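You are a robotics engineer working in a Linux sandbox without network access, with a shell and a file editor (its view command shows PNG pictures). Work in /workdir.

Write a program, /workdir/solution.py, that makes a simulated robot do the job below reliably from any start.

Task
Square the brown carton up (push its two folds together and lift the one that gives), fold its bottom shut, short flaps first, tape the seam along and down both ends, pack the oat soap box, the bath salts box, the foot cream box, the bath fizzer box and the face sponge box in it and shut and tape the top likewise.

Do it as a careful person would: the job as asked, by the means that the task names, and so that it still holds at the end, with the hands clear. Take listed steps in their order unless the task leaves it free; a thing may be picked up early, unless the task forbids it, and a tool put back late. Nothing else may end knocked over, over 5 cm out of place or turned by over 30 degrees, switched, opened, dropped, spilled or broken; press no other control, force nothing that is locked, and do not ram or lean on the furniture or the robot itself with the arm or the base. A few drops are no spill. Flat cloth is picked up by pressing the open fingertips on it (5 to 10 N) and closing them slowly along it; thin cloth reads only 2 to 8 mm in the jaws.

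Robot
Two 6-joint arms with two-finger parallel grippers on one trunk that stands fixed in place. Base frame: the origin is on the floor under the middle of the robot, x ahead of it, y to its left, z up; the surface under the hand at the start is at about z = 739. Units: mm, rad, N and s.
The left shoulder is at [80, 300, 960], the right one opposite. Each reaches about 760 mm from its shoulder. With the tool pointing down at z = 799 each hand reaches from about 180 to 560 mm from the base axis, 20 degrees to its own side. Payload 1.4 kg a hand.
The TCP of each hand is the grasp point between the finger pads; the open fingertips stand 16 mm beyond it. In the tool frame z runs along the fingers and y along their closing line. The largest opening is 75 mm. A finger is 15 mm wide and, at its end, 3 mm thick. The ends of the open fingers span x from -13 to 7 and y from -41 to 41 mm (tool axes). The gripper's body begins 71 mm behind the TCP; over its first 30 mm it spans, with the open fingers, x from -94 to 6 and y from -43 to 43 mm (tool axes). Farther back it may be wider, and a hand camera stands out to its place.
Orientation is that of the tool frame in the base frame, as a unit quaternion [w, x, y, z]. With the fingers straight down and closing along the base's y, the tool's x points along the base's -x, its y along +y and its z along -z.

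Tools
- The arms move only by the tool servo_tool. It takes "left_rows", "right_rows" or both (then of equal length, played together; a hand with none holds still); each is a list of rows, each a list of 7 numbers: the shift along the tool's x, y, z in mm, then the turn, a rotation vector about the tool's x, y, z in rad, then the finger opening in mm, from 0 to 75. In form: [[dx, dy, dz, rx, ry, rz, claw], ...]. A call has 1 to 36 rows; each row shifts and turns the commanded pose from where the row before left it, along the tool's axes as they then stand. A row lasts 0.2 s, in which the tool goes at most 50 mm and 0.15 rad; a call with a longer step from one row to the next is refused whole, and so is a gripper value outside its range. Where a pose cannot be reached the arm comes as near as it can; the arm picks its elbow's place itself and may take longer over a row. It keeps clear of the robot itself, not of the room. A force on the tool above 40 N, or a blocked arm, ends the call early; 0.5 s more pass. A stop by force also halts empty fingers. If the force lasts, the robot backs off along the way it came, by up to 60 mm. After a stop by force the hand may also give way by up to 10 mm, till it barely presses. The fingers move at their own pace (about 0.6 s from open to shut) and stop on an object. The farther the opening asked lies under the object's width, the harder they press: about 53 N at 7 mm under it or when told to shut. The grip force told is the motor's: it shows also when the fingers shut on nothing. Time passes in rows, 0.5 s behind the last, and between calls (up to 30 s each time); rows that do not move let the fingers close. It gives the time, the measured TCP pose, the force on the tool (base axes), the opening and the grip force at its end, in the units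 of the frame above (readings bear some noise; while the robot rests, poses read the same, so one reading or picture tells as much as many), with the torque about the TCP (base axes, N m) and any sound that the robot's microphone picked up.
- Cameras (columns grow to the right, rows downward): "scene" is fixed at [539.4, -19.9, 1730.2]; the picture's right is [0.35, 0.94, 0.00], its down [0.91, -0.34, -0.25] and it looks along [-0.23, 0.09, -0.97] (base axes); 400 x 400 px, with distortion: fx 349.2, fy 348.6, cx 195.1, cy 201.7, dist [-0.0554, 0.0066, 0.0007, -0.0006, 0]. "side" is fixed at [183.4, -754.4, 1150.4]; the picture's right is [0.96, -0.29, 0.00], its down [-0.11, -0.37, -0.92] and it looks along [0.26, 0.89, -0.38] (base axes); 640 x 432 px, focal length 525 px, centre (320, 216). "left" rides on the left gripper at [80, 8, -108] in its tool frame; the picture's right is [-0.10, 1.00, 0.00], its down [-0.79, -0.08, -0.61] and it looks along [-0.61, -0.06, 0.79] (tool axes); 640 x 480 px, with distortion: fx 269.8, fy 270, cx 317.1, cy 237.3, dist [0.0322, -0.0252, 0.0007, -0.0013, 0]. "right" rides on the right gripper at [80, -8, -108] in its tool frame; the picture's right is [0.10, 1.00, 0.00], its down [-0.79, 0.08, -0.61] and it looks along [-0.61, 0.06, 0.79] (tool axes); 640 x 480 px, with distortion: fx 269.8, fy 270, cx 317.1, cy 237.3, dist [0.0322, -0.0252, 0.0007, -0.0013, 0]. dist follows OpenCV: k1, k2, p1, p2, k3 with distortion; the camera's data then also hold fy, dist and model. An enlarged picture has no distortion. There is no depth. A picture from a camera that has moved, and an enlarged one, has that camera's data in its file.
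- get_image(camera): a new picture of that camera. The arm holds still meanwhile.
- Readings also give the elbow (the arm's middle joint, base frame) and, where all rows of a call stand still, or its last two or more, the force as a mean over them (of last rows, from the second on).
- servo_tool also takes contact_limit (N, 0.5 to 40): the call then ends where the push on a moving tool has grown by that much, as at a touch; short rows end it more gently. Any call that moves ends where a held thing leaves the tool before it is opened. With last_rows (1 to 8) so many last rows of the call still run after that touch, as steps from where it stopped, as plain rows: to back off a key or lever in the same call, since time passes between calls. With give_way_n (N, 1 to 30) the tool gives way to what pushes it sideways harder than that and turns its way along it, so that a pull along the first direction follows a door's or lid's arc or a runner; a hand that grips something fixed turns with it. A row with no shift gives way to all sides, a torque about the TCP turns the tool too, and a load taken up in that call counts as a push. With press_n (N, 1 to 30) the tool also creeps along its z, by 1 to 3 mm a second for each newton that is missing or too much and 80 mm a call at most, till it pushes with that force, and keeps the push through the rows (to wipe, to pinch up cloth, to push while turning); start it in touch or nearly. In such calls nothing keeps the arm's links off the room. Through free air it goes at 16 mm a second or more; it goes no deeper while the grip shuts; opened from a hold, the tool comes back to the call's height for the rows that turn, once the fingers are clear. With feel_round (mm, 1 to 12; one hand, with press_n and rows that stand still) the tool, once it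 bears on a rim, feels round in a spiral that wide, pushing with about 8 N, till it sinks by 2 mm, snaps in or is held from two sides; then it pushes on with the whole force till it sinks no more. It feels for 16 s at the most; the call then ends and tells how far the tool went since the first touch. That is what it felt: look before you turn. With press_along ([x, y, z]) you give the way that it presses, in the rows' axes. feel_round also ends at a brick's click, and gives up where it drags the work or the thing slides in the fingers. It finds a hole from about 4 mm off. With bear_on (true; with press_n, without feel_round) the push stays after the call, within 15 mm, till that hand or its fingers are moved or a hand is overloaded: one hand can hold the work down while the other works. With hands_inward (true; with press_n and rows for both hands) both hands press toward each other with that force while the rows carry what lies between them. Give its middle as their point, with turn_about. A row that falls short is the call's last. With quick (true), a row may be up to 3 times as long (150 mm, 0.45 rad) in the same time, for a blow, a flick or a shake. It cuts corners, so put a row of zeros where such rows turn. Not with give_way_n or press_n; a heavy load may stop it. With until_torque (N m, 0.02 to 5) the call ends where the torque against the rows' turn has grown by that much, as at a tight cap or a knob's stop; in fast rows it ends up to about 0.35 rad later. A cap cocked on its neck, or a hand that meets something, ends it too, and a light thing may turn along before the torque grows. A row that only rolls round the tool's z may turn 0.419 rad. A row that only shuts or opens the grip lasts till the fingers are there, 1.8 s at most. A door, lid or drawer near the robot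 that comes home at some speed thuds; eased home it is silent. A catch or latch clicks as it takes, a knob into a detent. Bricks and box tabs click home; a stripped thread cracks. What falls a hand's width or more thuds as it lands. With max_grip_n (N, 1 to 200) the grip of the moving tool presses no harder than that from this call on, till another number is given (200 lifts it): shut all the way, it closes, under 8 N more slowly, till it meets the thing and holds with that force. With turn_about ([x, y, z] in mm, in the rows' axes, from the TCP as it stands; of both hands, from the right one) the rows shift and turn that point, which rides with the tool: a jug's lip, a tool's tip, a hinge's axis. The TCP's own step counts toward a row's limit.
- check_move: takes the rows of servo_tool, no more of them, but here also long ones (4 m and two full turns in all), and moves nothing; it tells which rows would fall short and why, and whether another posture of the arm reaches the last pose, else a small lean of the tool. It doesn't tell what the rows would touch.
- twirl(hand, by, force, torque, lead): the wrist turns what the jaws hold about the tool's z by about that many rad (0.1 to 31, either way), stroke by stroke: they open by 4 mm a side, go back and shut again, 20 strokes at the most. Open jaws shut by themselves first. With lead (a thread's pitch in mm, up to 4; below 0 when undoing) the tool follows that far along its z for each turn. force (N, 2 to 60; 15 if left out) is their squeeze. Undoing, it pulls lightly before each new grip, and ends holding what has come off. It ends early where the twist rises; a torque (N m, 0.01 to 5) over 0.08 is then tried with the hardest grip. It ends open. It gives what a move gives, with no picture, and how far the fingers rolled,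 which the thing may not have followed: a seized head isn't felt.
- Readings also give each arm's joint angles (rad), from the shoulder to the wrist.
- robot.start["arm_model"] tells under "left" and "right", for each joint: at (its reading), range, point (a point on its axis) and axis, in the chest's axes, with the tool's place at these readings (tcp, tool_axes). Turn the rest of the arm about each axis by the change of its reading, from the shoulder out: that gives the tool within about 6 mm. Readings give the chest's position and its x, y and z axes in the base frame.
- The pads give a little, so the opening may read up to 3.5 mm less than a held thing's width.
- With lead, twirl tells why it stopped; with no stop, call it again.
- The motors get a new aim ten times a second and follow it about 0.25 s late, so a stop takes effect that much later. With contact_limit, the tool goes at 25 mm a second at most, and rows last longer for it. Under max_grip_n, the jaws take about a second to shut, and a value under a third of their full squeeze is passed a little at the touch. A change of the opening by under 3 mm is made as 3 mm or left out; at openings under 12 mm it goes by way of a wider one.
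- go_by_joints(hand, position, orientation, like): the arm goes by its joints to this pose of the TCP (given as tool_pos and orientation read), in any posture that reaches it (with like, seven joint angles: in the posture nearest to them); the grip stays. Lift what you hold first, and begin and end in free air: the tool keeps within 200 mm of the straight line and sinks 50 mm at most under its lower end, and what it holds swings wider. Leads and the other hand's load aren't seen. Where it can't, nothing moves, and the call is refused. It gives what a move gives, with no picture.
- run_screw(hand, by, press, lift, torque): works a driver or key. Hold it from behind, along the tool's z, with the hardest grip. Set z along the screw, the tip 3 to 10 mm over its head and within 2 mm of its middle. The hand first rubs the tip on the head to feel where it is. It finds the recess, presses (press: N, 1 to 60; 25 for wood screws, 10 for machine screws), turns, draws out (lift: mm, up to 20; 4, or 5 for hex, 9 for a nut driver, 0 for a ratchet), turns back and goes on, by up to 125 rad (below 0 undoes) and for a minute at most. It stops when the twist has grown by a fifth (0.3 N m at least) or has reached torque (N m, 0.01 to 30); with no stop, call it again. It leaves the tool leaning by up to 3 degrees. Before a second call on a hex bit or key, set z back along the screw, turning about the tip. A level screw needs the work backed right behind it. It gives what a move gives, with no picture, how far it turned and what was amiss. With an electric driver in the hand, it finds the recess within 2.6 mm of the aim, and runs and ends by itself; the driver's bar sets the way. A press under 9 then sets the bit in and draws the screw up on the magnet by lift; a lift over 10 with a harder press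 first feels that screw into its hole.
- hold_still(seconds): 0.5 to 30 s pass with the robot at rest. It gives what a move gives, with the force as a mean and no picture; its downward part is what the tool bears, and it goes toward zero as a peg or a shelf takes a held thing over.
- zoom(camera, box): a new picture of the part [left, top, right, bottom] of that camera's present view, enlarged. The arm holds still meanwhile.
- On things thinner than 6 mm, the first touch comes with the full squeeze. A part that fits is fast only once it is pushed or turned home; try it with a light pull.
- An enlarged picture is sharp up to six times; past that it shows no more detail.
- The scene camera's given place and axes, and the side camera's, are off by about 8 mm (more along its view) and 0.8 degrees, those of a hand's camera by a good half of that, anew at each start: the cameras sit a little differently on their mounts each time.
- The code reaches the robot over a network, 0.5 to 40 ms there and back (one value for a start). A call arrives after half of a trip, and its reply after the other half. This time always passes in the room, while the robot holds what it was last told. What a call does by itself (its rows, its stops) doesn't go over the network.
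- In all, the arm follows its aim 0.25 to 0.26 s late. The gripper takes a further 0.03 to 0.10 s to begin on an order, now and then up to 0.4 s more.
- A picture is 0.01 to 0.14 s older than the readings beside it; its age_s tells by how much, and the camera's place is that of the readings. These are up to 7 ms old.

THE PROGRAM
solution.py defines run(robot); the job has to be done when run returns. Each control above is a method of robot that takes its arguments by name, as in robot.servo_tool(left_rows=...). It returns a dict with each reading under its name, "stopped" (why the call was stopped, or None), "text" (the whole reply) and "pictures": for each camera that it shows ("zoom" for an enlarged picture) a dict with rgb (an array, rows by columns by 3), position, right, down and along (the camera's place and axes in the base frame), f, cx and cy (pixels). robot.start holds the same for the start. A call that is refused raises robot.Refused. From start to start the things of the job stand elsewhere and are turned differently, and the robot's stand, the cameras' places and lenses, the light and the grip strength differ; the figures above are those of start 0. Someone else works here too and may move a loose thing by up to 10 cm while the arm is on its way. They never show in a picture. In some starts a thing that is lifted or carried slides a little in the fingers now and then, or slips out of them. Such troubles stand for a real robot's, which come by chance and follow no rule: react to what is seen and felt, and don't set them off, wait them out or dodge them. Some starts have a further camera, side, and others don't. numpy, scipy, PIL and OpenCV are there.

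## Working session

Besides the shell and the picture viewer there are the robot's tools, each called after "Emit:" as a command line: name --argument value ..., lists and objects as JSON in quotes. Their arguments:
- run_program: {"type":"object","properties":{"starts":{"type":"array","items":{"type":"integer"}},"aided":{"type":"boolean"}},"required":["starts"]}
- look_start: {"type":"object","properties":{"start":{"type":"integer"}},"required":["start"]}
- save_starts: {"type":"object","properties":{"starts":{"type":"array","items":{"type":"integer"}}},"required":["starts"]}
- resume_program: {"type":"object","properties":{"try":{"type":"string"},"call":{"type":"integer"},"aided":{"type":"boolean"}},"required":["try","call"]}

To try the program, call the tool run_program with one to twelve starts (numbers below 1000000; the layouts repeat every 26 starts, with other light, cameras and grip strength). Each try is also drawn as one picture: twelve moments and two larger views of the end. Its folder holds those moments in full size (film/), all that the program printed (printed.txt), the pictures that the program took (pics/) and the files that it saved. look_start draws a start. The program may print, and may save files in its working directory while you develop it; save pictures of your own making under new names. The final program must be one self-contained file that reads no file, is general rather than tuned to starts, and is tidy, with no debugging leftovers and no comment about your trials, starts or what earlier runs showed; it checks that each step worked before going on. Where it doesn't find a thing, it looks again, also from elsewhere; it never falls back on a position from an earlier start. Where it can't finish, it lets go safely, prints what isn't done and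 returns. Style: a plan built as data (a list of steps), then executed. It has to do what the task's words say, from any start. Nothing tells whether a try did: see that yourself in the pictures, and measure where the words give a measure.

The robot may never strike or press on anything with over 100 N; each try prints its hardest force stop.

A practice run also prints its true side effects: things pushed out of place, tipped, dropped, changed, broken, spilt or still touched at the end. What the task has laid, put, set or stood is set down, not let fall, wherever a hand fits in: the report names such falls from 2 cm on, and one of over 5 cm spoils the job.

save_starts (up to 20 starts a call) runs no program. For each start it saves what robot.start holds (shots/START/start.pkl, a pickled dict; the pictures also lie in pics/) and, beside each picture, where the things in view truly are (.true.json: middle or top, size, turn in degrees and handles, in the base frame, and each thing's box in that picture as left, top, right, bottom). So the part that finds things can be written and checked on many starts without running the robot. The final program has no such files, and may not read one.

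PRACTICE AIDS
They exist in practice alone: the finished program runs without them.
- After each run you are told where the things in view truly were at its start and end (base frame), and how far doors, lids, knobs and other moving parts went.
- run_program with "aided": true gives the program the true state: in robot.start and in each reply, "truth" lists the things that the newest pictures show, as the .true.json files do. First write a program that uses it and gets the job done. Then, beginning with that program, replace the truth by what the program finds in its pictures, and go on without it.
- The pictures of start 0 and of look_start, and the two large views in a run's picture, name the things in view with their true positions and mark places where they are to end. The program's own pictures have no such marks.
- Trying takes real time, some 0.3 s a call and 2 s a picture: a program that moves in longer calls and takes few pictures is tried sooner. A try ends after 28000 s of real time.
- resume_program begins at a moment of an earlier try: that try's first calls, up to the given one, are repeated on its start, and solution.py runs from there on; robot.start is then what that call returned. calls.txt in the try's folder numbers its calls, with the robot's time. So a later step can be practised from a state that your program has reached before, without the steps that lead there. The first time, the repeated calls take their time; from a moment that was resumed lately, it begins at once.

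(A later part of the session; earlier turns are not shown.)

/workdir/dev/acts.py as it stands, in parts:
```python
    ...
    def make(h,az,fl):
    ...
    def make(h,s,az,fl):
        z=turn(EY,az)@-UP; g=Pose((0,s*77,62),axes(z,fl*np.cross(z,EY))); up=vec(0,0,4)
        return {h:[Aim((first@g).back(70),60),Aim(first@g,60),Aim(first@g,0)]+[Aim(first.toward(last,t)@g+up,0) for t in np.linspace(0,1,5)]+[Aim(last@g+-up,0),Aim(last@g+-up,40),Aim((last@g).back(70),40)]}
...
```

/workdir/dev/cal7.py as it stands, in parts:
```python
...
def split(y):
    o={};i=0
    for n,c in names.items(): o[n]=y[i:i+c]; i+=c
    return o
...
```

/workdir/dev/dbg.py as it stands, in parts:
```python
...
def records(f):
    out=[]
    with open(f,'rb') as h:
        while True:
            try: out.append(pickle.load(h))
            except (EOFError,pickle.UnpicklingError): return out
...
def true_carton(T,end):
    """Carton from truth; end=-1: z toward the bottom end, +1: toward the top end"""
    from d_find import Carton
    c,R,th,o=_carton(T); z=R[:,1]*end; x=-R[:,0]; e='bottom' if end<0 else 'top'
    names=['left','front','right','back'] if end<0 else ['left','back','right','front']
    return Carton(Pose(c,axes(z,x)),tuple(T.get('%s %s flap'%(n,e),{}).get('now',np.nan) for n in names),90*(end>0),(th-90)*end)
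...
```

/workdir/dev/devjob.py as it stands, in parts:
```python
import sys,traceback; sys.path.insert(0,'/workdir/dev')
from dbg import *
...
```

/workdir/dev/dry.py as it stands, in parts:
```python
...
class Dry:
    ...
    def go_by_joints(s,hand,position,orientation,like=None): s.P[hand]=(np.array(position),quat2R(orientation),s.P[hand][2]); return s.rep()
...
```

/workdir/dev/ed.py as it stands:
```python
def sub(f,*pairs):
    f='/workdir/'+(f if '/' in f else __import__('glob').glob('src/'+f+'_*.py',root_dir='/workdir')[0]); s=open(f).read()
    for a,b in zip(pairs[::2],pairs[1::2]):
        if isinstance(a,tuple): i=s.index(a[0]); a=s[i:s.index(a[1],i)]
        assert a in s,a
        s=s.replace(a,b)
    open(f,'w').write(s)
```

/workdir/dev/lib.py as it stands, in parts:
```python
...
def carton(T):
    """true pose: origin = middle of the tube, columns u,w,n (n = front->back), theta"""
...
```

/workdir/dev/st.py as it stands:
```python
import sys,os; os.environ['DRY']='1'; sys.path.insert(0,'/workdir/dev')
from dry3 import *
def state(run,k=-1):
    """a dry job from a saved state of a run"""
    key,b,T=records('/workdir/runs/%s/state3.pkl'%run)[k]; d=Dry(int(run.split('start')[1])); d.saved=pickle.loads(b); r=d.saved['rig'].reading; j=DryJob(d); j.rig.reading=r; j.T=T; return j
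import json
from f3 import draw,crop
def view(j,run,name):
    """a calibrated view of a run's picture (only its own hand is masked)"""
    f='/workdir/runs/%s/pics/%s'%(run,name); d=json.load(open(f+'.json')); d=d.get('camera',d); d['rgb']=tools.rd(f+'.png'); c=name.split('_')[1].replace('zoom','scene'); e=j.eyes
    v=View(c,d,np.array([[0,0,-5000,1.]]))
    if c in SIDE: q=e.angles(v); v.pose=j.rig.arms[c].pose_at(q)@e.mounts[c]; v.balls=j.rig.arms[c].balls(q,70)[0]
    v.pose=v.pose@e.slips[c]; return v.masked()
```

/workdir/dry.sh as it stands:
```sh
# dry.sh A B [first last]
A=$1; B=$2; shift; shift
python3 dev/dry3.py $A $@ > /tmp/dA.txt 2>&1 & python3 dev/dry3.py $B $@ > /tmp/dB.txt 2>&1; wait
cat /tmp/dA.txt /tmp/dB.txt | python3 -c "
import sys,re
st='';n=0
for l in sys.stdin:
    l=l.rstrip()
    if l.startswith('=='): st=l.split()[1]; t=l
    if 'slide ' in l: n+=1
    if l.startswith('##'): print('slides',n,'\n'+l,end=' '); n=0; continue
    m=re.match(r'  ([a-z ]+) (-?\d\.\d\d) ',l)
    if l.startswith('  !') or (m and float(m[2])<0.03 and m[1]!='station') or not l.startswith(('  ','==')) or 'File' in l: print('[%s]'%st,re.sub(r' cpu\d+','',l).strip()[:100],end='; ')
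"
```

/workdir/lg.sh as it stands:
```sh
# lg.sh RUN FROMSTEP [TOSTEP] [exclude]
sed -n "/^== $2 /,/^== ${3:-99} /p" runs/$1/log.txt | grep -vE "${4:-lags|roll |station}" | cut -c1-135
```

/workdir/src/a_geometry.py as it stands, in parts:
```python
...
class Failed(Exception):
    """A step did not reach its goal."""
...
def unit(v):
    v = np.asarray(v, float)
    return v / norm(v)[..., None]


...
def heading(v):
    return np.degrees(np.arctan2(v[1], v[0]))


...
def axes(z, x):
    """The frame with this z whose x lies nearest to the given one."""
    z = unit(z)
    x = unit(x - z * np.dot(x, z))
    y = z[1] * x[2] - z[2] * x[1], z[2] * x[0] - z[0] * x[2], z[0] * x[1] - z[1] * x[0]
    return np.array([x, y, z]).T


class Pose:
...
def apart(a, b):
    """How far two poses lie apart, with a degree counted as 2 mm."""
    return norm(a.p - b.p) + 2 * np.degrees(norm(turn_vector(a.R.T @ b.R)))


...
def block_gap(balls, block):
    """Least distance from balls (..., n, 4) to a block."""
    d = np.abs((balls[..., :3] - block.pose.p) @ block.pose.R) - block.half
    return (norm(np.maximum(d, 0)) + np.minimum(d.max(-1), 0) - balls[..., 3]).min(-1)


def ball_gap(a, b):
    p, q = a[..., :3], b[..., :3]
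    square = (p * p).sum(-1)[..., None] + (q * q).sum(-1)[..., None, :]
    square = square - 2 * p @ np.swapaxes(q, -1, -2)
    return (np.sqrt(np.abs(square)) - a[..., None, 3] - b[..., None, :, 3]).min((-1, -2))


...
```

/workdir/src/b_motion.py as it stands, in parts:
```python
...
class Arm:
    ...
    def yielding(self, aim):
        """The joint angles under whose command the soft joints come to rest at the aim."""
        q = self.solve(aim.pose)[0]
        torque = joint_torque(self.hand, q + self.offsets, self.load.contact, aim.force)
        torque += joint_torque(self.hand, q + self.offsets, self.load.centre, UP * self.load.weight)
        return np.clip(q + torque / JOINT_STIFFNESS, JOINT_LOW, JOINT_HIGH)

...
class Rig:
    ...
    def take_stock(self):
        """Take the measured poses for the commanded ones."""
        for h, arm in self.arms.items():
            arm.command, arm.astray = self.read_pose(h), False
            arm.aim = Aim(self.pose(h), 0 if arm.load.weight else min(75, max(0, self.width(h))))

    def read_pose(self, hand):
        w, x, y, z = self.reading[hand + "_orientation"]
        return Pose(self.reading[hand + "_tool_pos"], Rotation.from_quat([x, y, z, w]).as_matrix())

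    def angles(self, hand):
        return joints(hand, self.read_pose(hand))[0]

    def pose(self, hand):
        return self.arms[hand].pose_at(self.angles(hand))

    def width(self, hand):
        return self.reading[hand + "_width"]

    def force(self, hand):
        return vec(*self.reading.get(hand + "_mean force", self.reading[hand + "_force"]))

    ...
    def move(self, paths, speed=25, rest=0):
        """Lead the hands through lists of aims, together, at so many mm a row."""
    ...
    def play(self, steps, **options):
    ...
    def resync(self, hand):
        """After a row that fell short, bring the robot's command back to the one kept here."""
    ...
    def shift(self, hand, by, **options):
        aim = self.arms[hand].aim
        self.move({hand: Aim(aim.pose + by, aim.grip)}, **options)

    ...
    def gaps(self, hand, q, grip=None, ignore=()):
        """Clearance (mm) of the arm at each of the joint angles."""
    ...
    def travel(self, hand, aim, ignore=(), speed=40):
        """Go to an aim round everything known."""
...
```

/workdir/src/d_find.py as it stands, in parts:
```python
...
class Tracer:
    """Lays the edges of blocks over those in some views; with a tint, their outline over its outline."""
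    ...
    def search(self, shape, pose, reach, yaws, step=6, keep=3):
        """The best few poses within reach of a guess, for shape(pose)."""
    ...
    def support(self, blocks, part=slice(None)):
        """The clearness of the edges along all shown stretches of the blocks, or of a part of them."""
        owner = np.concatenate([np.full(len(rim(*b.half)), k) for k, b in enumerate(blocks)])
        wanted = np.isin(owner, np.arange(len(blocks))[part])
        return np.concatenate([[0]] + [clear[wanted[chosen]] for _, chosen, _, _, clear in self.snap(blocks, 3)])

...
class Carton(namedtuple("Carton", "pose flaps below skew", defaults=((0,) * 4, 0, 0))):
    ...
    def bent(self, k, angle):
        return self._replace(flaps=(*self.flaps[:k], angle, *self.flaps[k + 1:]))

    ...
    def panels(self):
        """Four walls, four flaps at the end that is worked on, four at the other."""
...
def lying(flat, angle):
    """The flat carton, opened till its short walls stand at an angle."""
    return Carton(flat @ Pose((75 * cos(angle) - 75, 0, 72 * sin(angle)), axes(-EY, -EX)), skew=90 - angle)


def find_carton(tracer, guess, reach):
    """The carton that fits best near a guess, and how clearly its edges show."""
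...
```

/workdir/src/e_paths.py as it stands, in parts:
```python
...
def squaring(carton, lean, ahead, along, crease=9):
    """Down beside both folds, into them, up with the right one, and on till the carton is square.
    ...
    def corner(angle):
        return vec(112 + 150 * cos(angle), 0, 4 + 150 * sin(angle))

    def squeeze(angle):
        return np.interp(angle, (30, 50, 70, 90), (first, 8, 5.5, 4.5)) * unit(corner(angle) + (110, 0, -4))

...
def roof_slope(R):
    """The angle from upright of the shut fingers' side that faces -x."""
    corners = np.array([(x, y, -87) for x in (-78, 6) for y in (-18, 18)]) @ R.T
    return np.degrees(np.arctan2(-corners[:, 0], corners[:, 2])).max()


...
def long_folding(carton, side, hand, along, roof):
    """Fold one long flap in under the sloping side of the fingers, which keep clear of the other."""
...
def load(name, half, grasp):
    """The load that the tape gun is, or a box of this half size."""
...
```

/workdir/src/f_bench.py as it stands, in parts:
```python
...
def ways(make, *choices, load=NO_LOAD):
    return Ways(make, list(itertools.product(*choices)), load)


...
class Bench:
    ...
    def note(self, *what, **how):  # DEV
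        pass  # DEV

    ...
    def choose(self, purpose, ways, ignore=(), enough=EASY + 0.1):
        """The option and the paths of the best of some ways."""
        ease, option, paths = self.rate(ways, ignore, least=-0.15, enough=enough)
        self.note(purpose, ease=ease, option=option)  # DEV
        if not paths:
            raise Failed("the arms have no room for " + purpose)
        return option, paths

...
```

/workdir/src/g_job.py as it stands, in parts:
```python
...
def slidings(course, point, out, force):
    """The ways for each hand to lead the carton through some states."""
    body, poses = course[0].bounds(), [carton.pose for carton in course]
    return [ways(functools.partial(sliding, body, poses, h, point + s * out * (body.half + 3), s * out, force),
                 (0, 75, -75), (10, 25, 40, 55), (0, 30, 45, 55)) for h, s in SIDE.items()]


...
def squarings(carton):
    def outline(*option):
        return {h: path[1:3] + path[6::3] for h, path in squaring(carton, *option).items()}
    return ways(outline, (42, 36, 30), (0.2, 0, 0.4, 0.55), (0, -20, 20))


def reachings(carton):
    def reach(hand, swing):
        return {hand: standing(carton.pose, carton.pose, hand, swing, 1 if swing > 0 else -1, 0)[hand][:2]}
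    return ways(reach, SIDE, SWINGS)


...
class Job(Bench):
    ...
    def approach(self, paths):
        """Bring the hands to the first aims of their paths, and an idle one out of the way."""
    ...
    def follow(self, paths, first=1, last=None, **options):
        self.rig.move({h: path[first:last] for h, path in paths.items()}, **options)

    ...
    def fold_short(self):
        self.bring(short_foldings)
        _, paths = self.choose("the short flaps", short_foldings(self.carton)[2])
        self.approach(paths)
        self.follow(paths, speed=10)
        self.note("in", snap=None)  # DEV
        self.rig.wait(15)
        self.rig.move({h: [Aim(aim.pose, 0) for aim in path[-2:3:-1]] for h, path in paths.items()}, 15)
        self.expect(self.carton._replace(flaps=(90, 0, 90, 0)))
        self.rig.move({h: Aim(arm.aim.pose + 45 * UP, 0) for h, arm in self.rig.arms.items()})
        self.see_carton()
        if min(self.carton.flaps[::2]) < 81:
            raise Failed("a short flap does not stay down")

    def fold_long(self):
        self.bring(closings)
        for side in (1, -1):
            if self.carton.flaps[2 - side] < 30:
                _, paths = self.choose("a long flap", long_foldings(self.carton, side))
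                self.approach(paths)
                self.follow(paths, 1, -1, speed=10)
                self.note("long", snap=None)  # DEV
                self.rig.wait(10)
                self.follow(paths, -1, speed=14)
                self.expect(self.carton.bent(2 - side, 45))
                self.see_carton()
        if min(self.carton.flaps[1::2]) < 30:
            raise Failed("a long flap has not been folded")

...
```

```bash
cd /workdir && python3 - <<'E'
import sys; sys.path.insert(0,'dev')
from ed import sub
sub('a','''ROBOT_BLOCKS = [Block(Pose((60, 0, 862)), vec(120, 415, 31)),''','''ROBOT_BLOCKS = [Block(Pose((60, 0, 862)), vec(130, 425, 41)),''',
'FINGERTIP_BALLS = 6\n','FINGERTIP_BALLS, LINK_BALLS = 6, 16\n')
sub('b',('    def take_stock(self):','    def read_pose'),'''    def take_stock(self, *hands):
        """Take the measured poses for the commanded ones."""
        for h in hands or SIDE:
            arm = self.arms[h]
            arm.command, arm.astray = self.read_pose(h), bool(hands)
            arm.aim = Aim(self.pose(h), 0 if arm.load.weight else min(75, max(0, self.width(h))))

''',
'''        rows = {h: [] for h in steps[0]}
        for step in steps:''','''        rows, origins = {h: [] for h in steps[0]}, []
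        for k, step in enumerate(steps):''',
'''            for h, aim in step.items():
                arm = self.arms[h]
                first''','''            origins += [k] * count
            for h, aim in step.items():
                arm = self.arms[h]
                first''',
'''        for k in range(0, len(next(iter(rows.values()))), 36):
''','''        aims = {h: arm.aim for h, arm in self.arms.items()}
        for k in range(0, len(origins), 36):
''',
'''            if trouble:
                raise Failed(trouble)
''','''            if idle := re.search(r"row (\\d+).*the held thing left", str(trouble)):
                return self.play([{**aims, **step} for step in steps[origins[k + int(idle[1]) - 1]:]], **options)
            if trouble:
                raise Failed(trouble)
''',
('            with contextlib.suppress(self.robot.Refused):','    def shift('),'''            try:
                self.reading = self.robot.go_by_joints(hand=hand, position=arm.command.p.tolist(),
                                                       orientation=[w, x, y, z])
                arm.astray = False
            except self.robot.Refused:
                self.take_stock(hand)

''',
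'''        gaps = [block_gap(balls, block) for block in blocks]
''','''        gaps = [block_gap(balls, block) for block in blocks]
        gaps.append(block_gap(balls[:, :-LINK_BALLS], Block(Pose(SHOULDER * (1, SIDE[hand], 1)), vec(55, 55, 55))))
''',
'''        grips = {h: max(a.grip or 0 for a in path) for h, path in paths.items()}
''','''        grips = {h: max(a.grip or 0 for a in path) for h, path in paths.items()}
        commands = {h: [self.arms[h].yielding(aim) if aim.force.any() else q for aim, q in zip(path, angles[h])]
                    for h, path in paths.items()}
        balls = {h: self.arms[h].balls(angles[h] + commands[h], grips[h]) for h in paths}
''',
('            left, right = (arm.balls(angles[h] + [arm','        return score\n\n    def best'),'''            score = min(score, (ball_gap(*balls.values()).min() - 8) / 50)
        for h in paths:
            score = min(score, self.gaps(h, angles[h], grips[h], ignore).min() / 60,
                        block_gap(balls[h], ROBOT_BLOCKS[0]).min() / 40)
''',
'''        grip = self.arms[hand].aim.grip if aim.grip is None else aim.grip
        way =''','''        self.resync(hand)
        grip = self.arms[hand].aim.grip if aim.grip is None else aim.grip
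        way =''','''        self.resync(hand)
        self.move({hand: path}, speed)''','''        self.move({hand: path}, speed)''')
sub('e',('def roof_slope(R):','def long_folding('),'''def ridge(R):
    """The edge of the shut fingers that faces -x: its angle from upright, and its run in y for each mm of that slope."""
    corners = np.array([(x, y, -87) for x in (-78, 6) for y in (-18, 18)]) @ R.T
    return max((heading((z, -x)), y / math.hypot(x, z)) for x, y, z in corners)


ROOFS = [(R, *ridge(R)) for R in TURNS if 56 < ridge(R)[0] < 68 and abs(ridge(R)[1]) < 1.5]


''','R, slope = roof','R, slope, run = roof','point + 5 * normal, R, 0,','point + 5 * normal - 22 * run * EY, R, 0,')
sub('g','(0, 80, -80, 60, -60), ROOFS','(0, 45, -45, 80, -80), ROOFS',
'''    return ways(functools.partial(long_folding, carton, side), SIDE, (0, 45, -45, 80, -80), ROOFS)''','''    return ways(functools.partial(long_folding, carton, side), (0, 45, -45, 80, -80), SIDE, ROOFS)''',
'''        self.approach(paths)
        self.follow(paths, speed=10)
        self.note("in"''','''        first, second = sorted(SIDE, key=lambda h: -self.carton.flaps[1 - SIDE[h]] // 20)
        brace = self.choose("bracing the carton", bracings(self.carton)[second == "right"])[1][second]
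        self.approach({**paths, second: brace})
        self.rig.move({second: brace[1:3], first: paths[first][:2]}, 10)
        self.rig.move({first: paths[first][2:-2]}, 10)
        self.note("first", snap=None)  # DEV
        self.rig.move({second: brace[3:]}, 15)
        self.rig.travel(second, paths[second][0])
        self.rig.move({second: paths[second][1:-2]}, 10)
        self.note("second", snap=None)  # DEV
        self.follow(paths, -2, speed=10)
        self.note("in"''',
'''def short_foldings(carton):
    """The ways for each hand alone, and for both together."""''','''def bracings(carton):
    return slidings([carton], 28 * UP, EX, 3)


def short_foldings(carton):
    """The ways for each hand alone, to fold and to brace, and for both together."""''',
'''    return [left, right, ways(lambda a, b: {**left.make(*a), **right.make(*b)}, left.options, right.options)]''',
'''    both = ways(lambda a, b: {**left.make(*a), **right.make(*b)}, left.options, right.options)
    return [left, right, *bracings(carton), both]''','short_foldings(self.carton)[2])','short_foldings(self.carton)[-1])',
'''            if apart(goal.pose, self.carton.pose) < 1:''','''            if apart(goal.pose, self.carton.pose) < 1 + 8 * slides:''','''        for _ in range(5):
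            goal =''','''        for slides in range(5):
            goal =''')
sub('e','def long_folding(carton, side, hand, along, roof)','def long_folding(carton, side, along, hand, roof)')
E
grep -n contextlib src/*.py; F='s/ w0//g; s/ th[0-9.]*//; s/sk[-0-9.]* //g; s/saw carton/C/'; sh lg.sh 085_start22 6 7 "lags|tips|^tape the|^== |saw tape|grip|station|holding|steadying" | sed "$F" | grep -v '^#[0-9]* L' | head -32
```

```text
src/a_geometry.py:1:import contextlib
  relay 0.25 (0.735 501,-621/-88 [ 0.5  0.  -0.9]) 
  load  (0 0 0 0) 
  load  (0 0 0 0) 
  load  (1.5 -0.2 0 4.3) 
#230 held L e[-8  9 -4] F[-2  2 19] w50 R e[-1 -3  1] F[ 0  0 -4] w22 c[ 501 -107  864] az138 w-89 kb90 fb90 lb90 rb90
  load  (0.4 -0.1 0 0.5) 
  roll  (-121,0,-48R -121,2,-41 -121,1,-21R -121,0,-8R -130,-3,0 -135,-2,0) 
  load  (-0.1 -0.9 0 -0) 
  roll  (-103,1,12R -88,1,12R -68,-1,12R -49,1,12R -30,-1,12R -10,0,12R -1,-1,15 -6,-1,29) 
  load  (-0.3 -0.4 0 -0.4) 
  roll  (-17,2,12R -8,0,12R 15,1,11R 33,0,11R 52,1,10R 70,1,10R 85,1,10R 103,1,9R 105,-5,17 105,-4,27) 
  load  (0.1 -0.6 0 0.4) 
  roll  (119,4,-10R 119,2,-22R 119,0,-36 120,0,-47R 128,-3,-53 138,-2,-50) 
  >> heard: snap
  cut  (snap) 
#280 cut L e[ 0  6 -2] F[ 0  2 15] R e[3 2 2] F[ 0  1 -6] w22 c[ 507 -103  864] az143 w-89 kb90 fb90 lb90 rb90
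  load  (0.5 -0.1 0 -0.4) 
   C 507,-103 az143 f84,75,84,61 q57,58 | err -1,0,1 a0.3 f90,90,90,90
   C 506,-102 az143 f82,91,86,73 q54 | err -1,1,1 a0.5 f90,90,90,90
  load  (3.3 -0.1 0 3.9) 
#325 held L e[-15  15  -4] F[-4  3 22] w50 R e[ 0 -3 -1] F[ 1  0 -4] w22 c[ 512 -105  864] az142 w-89 kb90 fb90 lb90 rb90
  load  (2.5 -0.4 0 -2.1) 
  roll  (-127,0,-46R -126,2,-40 -126,2,-25R -126,1,-6R -135,-1,1 -136,-2,1) 
  load  (-0.1 -0.7 0 0.1) 
  roll  (-103,-1,12 -90,2,13R -71,2,12R -49,0,12R -28,1,12R -8,0,12R -3,-2,17 -6,-1,29) 
  load  (0.3 -0.9 0 -0) 
  roll  (-16,3,12 -9,0,12 15,-1,11R 35,1,11R 51,2,10R 69,1,10R 86,2,10R 103,0,9R 103,-3,16 103,-4,29) 
  load  (0.1 -0.8 0 -0) 
  roll  (118,3,-9R 118,-1,-20R 118,-1,-34 118,-1,-49R 127,-2,-55 138,-1,-53) 
  >> heard: snap
  cut  (snap) 
#375 cut L e[-1  6 -2] F[ 0  1 16] R e[2 1 2] F[ 0 -2 -6] w22 c[ 511 -104  864] az143 w-89 kb90 fb90 lb90 rb90
```

```bash
cd /workdir && sed -i '1d' src/a_geometry.py && sed -i 's/^import sys,traceback;/import sys,traceback,contextlib;/' dev/devjob.py && cd dev && cat > t.py <<'E'
from st import *
for f in sorted(glob.glob('/workdir/runs/08[0-5]*/views.pkl')):
    o=[]
    for r in records(f):
        c=r[3]
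        if r[0]=='carton' and c and c.is_upright and min(c.flaps[1::2])>30:
            t=Tracer(r[1]); k,q=find_carton(t,c._replace(flaps=(90,)*4),48); tr=true_carton(r[2],1 if c.below else -1).flaps
            o.append('%d:%s'%(np.nan_to_num(tr[1]),'/'.join('%d'%max(100*t.support(k.bent(i,a).panels(),[4+i]).mean() for a in range(35,61,5)) for i in (1,3))))
    if o: print(f.split('/')[3],*o)
E
python3 t.py; cd ..;  F='s/ w0//g; s/ th[0-9.]*//; s/sk[-0-9.]* //g; s/saw carton/C/'; sh lg.sh 085_start18 7 8 "lags|tips|^turn the|^== |station" | sed "$F" | grep -v '^#[0-9]* L' | tail -18 | head -10;  sh lg.sh 085_start17 2 4 "lags|tips|^squ|^stand|^== |station|>>" | sed "$F" | tail -20 | head -9
```

```text
080_start1 45:68/44 45:63/51 90:44/43
082_start1 48:69/55
083_start1 44:66/60 44:63/56 90:46/45 90:51/45 90:48/48 44:68/54 90:59/52
083_start13 44:67/72 44:64/67 44:65/66
083_start16 44:70/57 44:64/57 90:49/39 90:46/44
085_start18 44:62/61 90:54/43 90:49/43 90:50/47
085_start22 44:71/63 90:43/52 90:48/44 90:48/42 90:49/42 90:46/40 44:68/32 44:57/39 44:70/47
085_start24 25:48/67 26:41/65
  slide 0.25 (445,-42/124 ([60.  0. 10.] [0. 1. 0.] ((-75 40 45) (75 10 30)))) 
   C 448,-50 az124 f0,3,1,-1 q59 | err -1,-1,0 a0.1 f1,-99,-99,0
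  slide 0.33 (387,-50/100 ([ 0.  0. 10.] [1. 0. 0.] ((0 10 45) (0 40 45)))) 
   C 402,-50 az98 f-1,3,1,-2 q59 | err 0,-2,0 a0.8 f1,-99,-99,0
  slide 0.33 (387,-49/98 ([ 0.  0. 10.] [1. 0. 0.] ((0 10 45) (0 10 45)))) 
   C 395,-52 az100 f0,3,0,-2 q60 | err -1,-1,0 a0.5 f1,-99,-99,0
  turninge carton over 0.37 (0 10 55) 
  turninge carton over 0.34 (0 40 45) 
   C NOTHING 33,28
   C NOTHING 32,31
#151 L e[0 0 0] F[0 2 3] R e[0 0 0] F[0 0 0] w34 c[464  97 780] az115 
   C 467,103 az116 f-1,0,-1,-1 q54,28,34,36,31,26 | err 3,6,-5 a0.5 f1,0,0,0
  squaring -0.14 (30 0.2 0) 
#168 square L e[ 2 -1 14] F[-7  9 13] R e[-10   9   5] F[ 2 -1  2] w57 c[436 158 810] az121 lb1 lt2
#173 over L e[-1  0 -3] F[0 0 0] R e[  7 -31  -1] F[ 2 -5 12] w57 c[414 206 789] az121 lb1 ft1
   C 447,173 az120 f1,2,1,-4 q52,30,30,30,26,29 | err 3,2,-7 a0.3 f1,0,0,0
  standinge carton up 0.15 (right -72 -1) 
   C NOTHING 41,31
   C NOTHING 43,27
```

```bash
cd /workdir && python3 - <<'E'
import sys; sys.path.insert(0,'dev')
from ed import sub
sub('e','def squaring(carton, lean, ahead, along, crease=9):','def squaring(carton, hand, along, lean, ahead, crease=9):',
'''    once it has opened, the right fingers straddle the fold and open with it.
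''','''    once it has opened, the right fingers straddle the fold and open with it. The left ones slide up
    to their fold nearly upright, as a leaning tip would dig in, and then lean away from the rising wall.
''',
'''        R = axes(vec(s * sin(lean), ahead + angle / 400, -cos(lean)), -EY)
''','''        slant = np.interp(angle, (35, 70), (10, lean)) if s > 0 else -lean
        R = axes(vec(sin(slant), ahead + angle / 400, -cos(slant)), -EY)
''',
('    left = [aim(1, fold + (-20, 0, 70))','def overbending'),'''    angles = np.maximum((10, 22, 35, 50, 70, 90), start)
    if hand == "left":
        return [aim(1, fold + (-20, 0, 70)), aim(1, fold - 17 * EX, -3 * UP), aim(1, fold, vec(5, 0, -2)),
                aim(1, fold, push * EX - 3 * UP), *(aim(1, fold, squeeze(a) * EX - 2 * UP, a) for a in angles)]
    return [aim(-1, other + (12, 0, 70)), aim(-1, other - down + vec(16, 0, 4) * (not carton.is_flat), down),
            aim(-1, other - down, down - 2 * unit(push)), aim(-1, other - down, down - push),
            *(aim(-1, corner(a), -squeeze(a), a) for a in angles)]


''')
sub('g',('def squarings(carton):','def reachings('),'''def squarings(carton):
    """The ways for each hand alone, and for both at the same place along their folds."""
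    @functools.cache
    def outline(hand, *option):
        return {hand: [aim for k, aim in enumerate(squaring(carton, hand, *option)) if k in (0, 1, 3, 6, 9)]}

    left, right = (ways(functools.partial(outline, h), (0, -20, 20), (42, 36, 30), (0.2, 0, 0.4, 0.6)) for h in SIDE)
    return [left, right, together(left, right, lambda a, b: a[0] == b[0])]


''',
'''    both = ways(lambda a, b: {**left.make(*a), **right.make(*b)}, left.options, right.options)
    return [left, right, *bracings(carton), both]''','''    return [left, right, *bracings(carton), together(left, right)]''',
'[squarings(carton), reachings(','[*squarings(carton)[:2], reachings(','lying(carton.flat, 98)','lying(carton.flat, 104)',
'''        paths = squaring(carton, *self.choose("squaring", squarings(carton), ["table"], 0.2)[0], self.crease)
''','''        options, _ = self.choose("squaring", squarings(carton)[2], ["table"], 0.2)
        paths = {h: squaring(carton, h, *option, self.crease) for h, option in zip(SIDE, options)}
''','flaps[1::2]) < 62','flaps[1::2]) < 54')
sub('f','''def inside(block, area):''','''def together(left, right, match=lambda a, b: True):
    options = [pair for pair in itertools.product(left.options, right.options) if match(*pair)]
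    return Ways(lambda a, b: {**left.make(*a), **right.make(*b)}, options)


def inside(block, area):''')
E
timeout 570 sh dry.sh 11,14,15,17,0,3,6 19,20,23,9,12,10,13 1 6 | sed -E "s/\[[0-9]+\] ! \('(right|left)'[0-9, ]*\) margin -?0.0[01] \[\]; //g"; echo; cat /tmp/dA.txt /tmp/dB.txt | grep -E "####|squaring|short flaps|long flap" | sed -E 's/ \(.*//; s/squaring/q/; s/the short flaps/s/; s/a long flap/l/' | tr -d '\n' | sed 's/#####/\n/g' | tr -s ' '; grep -A3 "turning the carton over 0.34" runs/085_start18/log.txt | head -3 | cut -c1-200
```

```text
slides 0 
##### 11 slides 4 
##### 14 [1] squaring 0.02 ((0 42 0.2) (0 30 0.2)); [1] ! ('right', 593, 319, 283, 118) margin 0.76 [0]; slides 3 
##### 15 [1] squaring 0.00 ((-20 42 0.6) (-20 30 0.4)); [3] standing the carton up 0.00 (right -72 -1); [3] ! ('right', 593, 354, 118) margin 0.06 [0]; slides 1 
##### 17 [1] squaring -0.03 ((-20 42 0.2) (-20 30 0.6)); [1] ! ('right', 593, 319, 285, 121) margin 0.42 ['tape tray']; [1] ! ('right', 593, 319, 302, 298) margin 0.42 ['tape tray']; [4] the short flaps -0.02 ((0 30) (40 -30)); slides 4 
##### 0 [1] squaring -0.08 ((-20 42 0.2) (-20 42 0.4)); [1] ! ('right', 593, 319, 285, 121) margin 0.76 ['tape tray']; [1] ! ('right', 593, 319, 302, 298) margin 0.76 ['tape tray']; slides 5 
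##### 3 [1] squaring -0.13 ((0 42 0) (0 30 0.2)); slides 3 
##### 6 [1] push the carton's folds together and lift the one that gives: the arms have no room for moving the c; slides 0 
##### 19 slides 3 
##### 20 [1] squaring -0.09 ((20 42 0.2) (20 30 0.2)); slides 2 
##### 23 slides 4 
##### 9 [1] squaring 0.00 ((0 36 0.6) (0 42 0)); [1] ! ('right', 593, 319, 285, 121) margin 0.83 ['tape tray']; [1] ! ('right', 593, 319, 302, 298) margin 0.83 ['tape tray']; [2] ! ('left', 593, 328, 285, 121) margin 0.22 ['gift tray']; slides 3 
##### 12 [3] standing the carton up 0.01 (right -36 -1); [3] ! ('right', 593, 354, 118) margin 0.57 [0]; slides 4 
##### 10 slides 3 
##### 13 

 11 q 0.27 q 0.39 s 0.25 l 0.36 l 0.30
 14 q 0.02 q 0.16 s 0.26 l 0.45 l 0.39
 15 q 0.00 q 0.12 s 0.24 l 0.41 l 0.32
 17 q -0.03 q 0.19 s -0.02 l 0.35 l 0.20
 0 q -0.08 q 0.27 s 0.27 l 0.38 l 0.33
 3 q -0.13 q 0.20 s 0.25 l 0.53 l 0.39
 6
 19 q 0.22 q 0.23 s 0.27 l 0.36 l 0.20
 20 q -0.09 q 0.23 s 0.24 l 0.38 l 0.31
 23 q 0.21 q 0.21 s 0.15 l 0.36 l 0.20
 9 q 0.00 q 0.05 s 0.18 l 0.37 l 0.33
 12 q 0.07 q 0.23 s 0.23 l 0.41 l 0.25
 10 q 0.25 q 0.27 s 0.25 l 0.36 l 0.20
 13 q 0.42 q 0.32 s 0.26 l 0.56 l 0.27  turning the carton over 0.34 (0 40 45) 
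  lags  (0,15/31,-10 7,17/12,-17 -1,18/13,-22 2,22/6,-25 -1,25/9,-29 0,33/6,-29 -5,35/8,-30) 
   saw carton NOTHING 33,28
```

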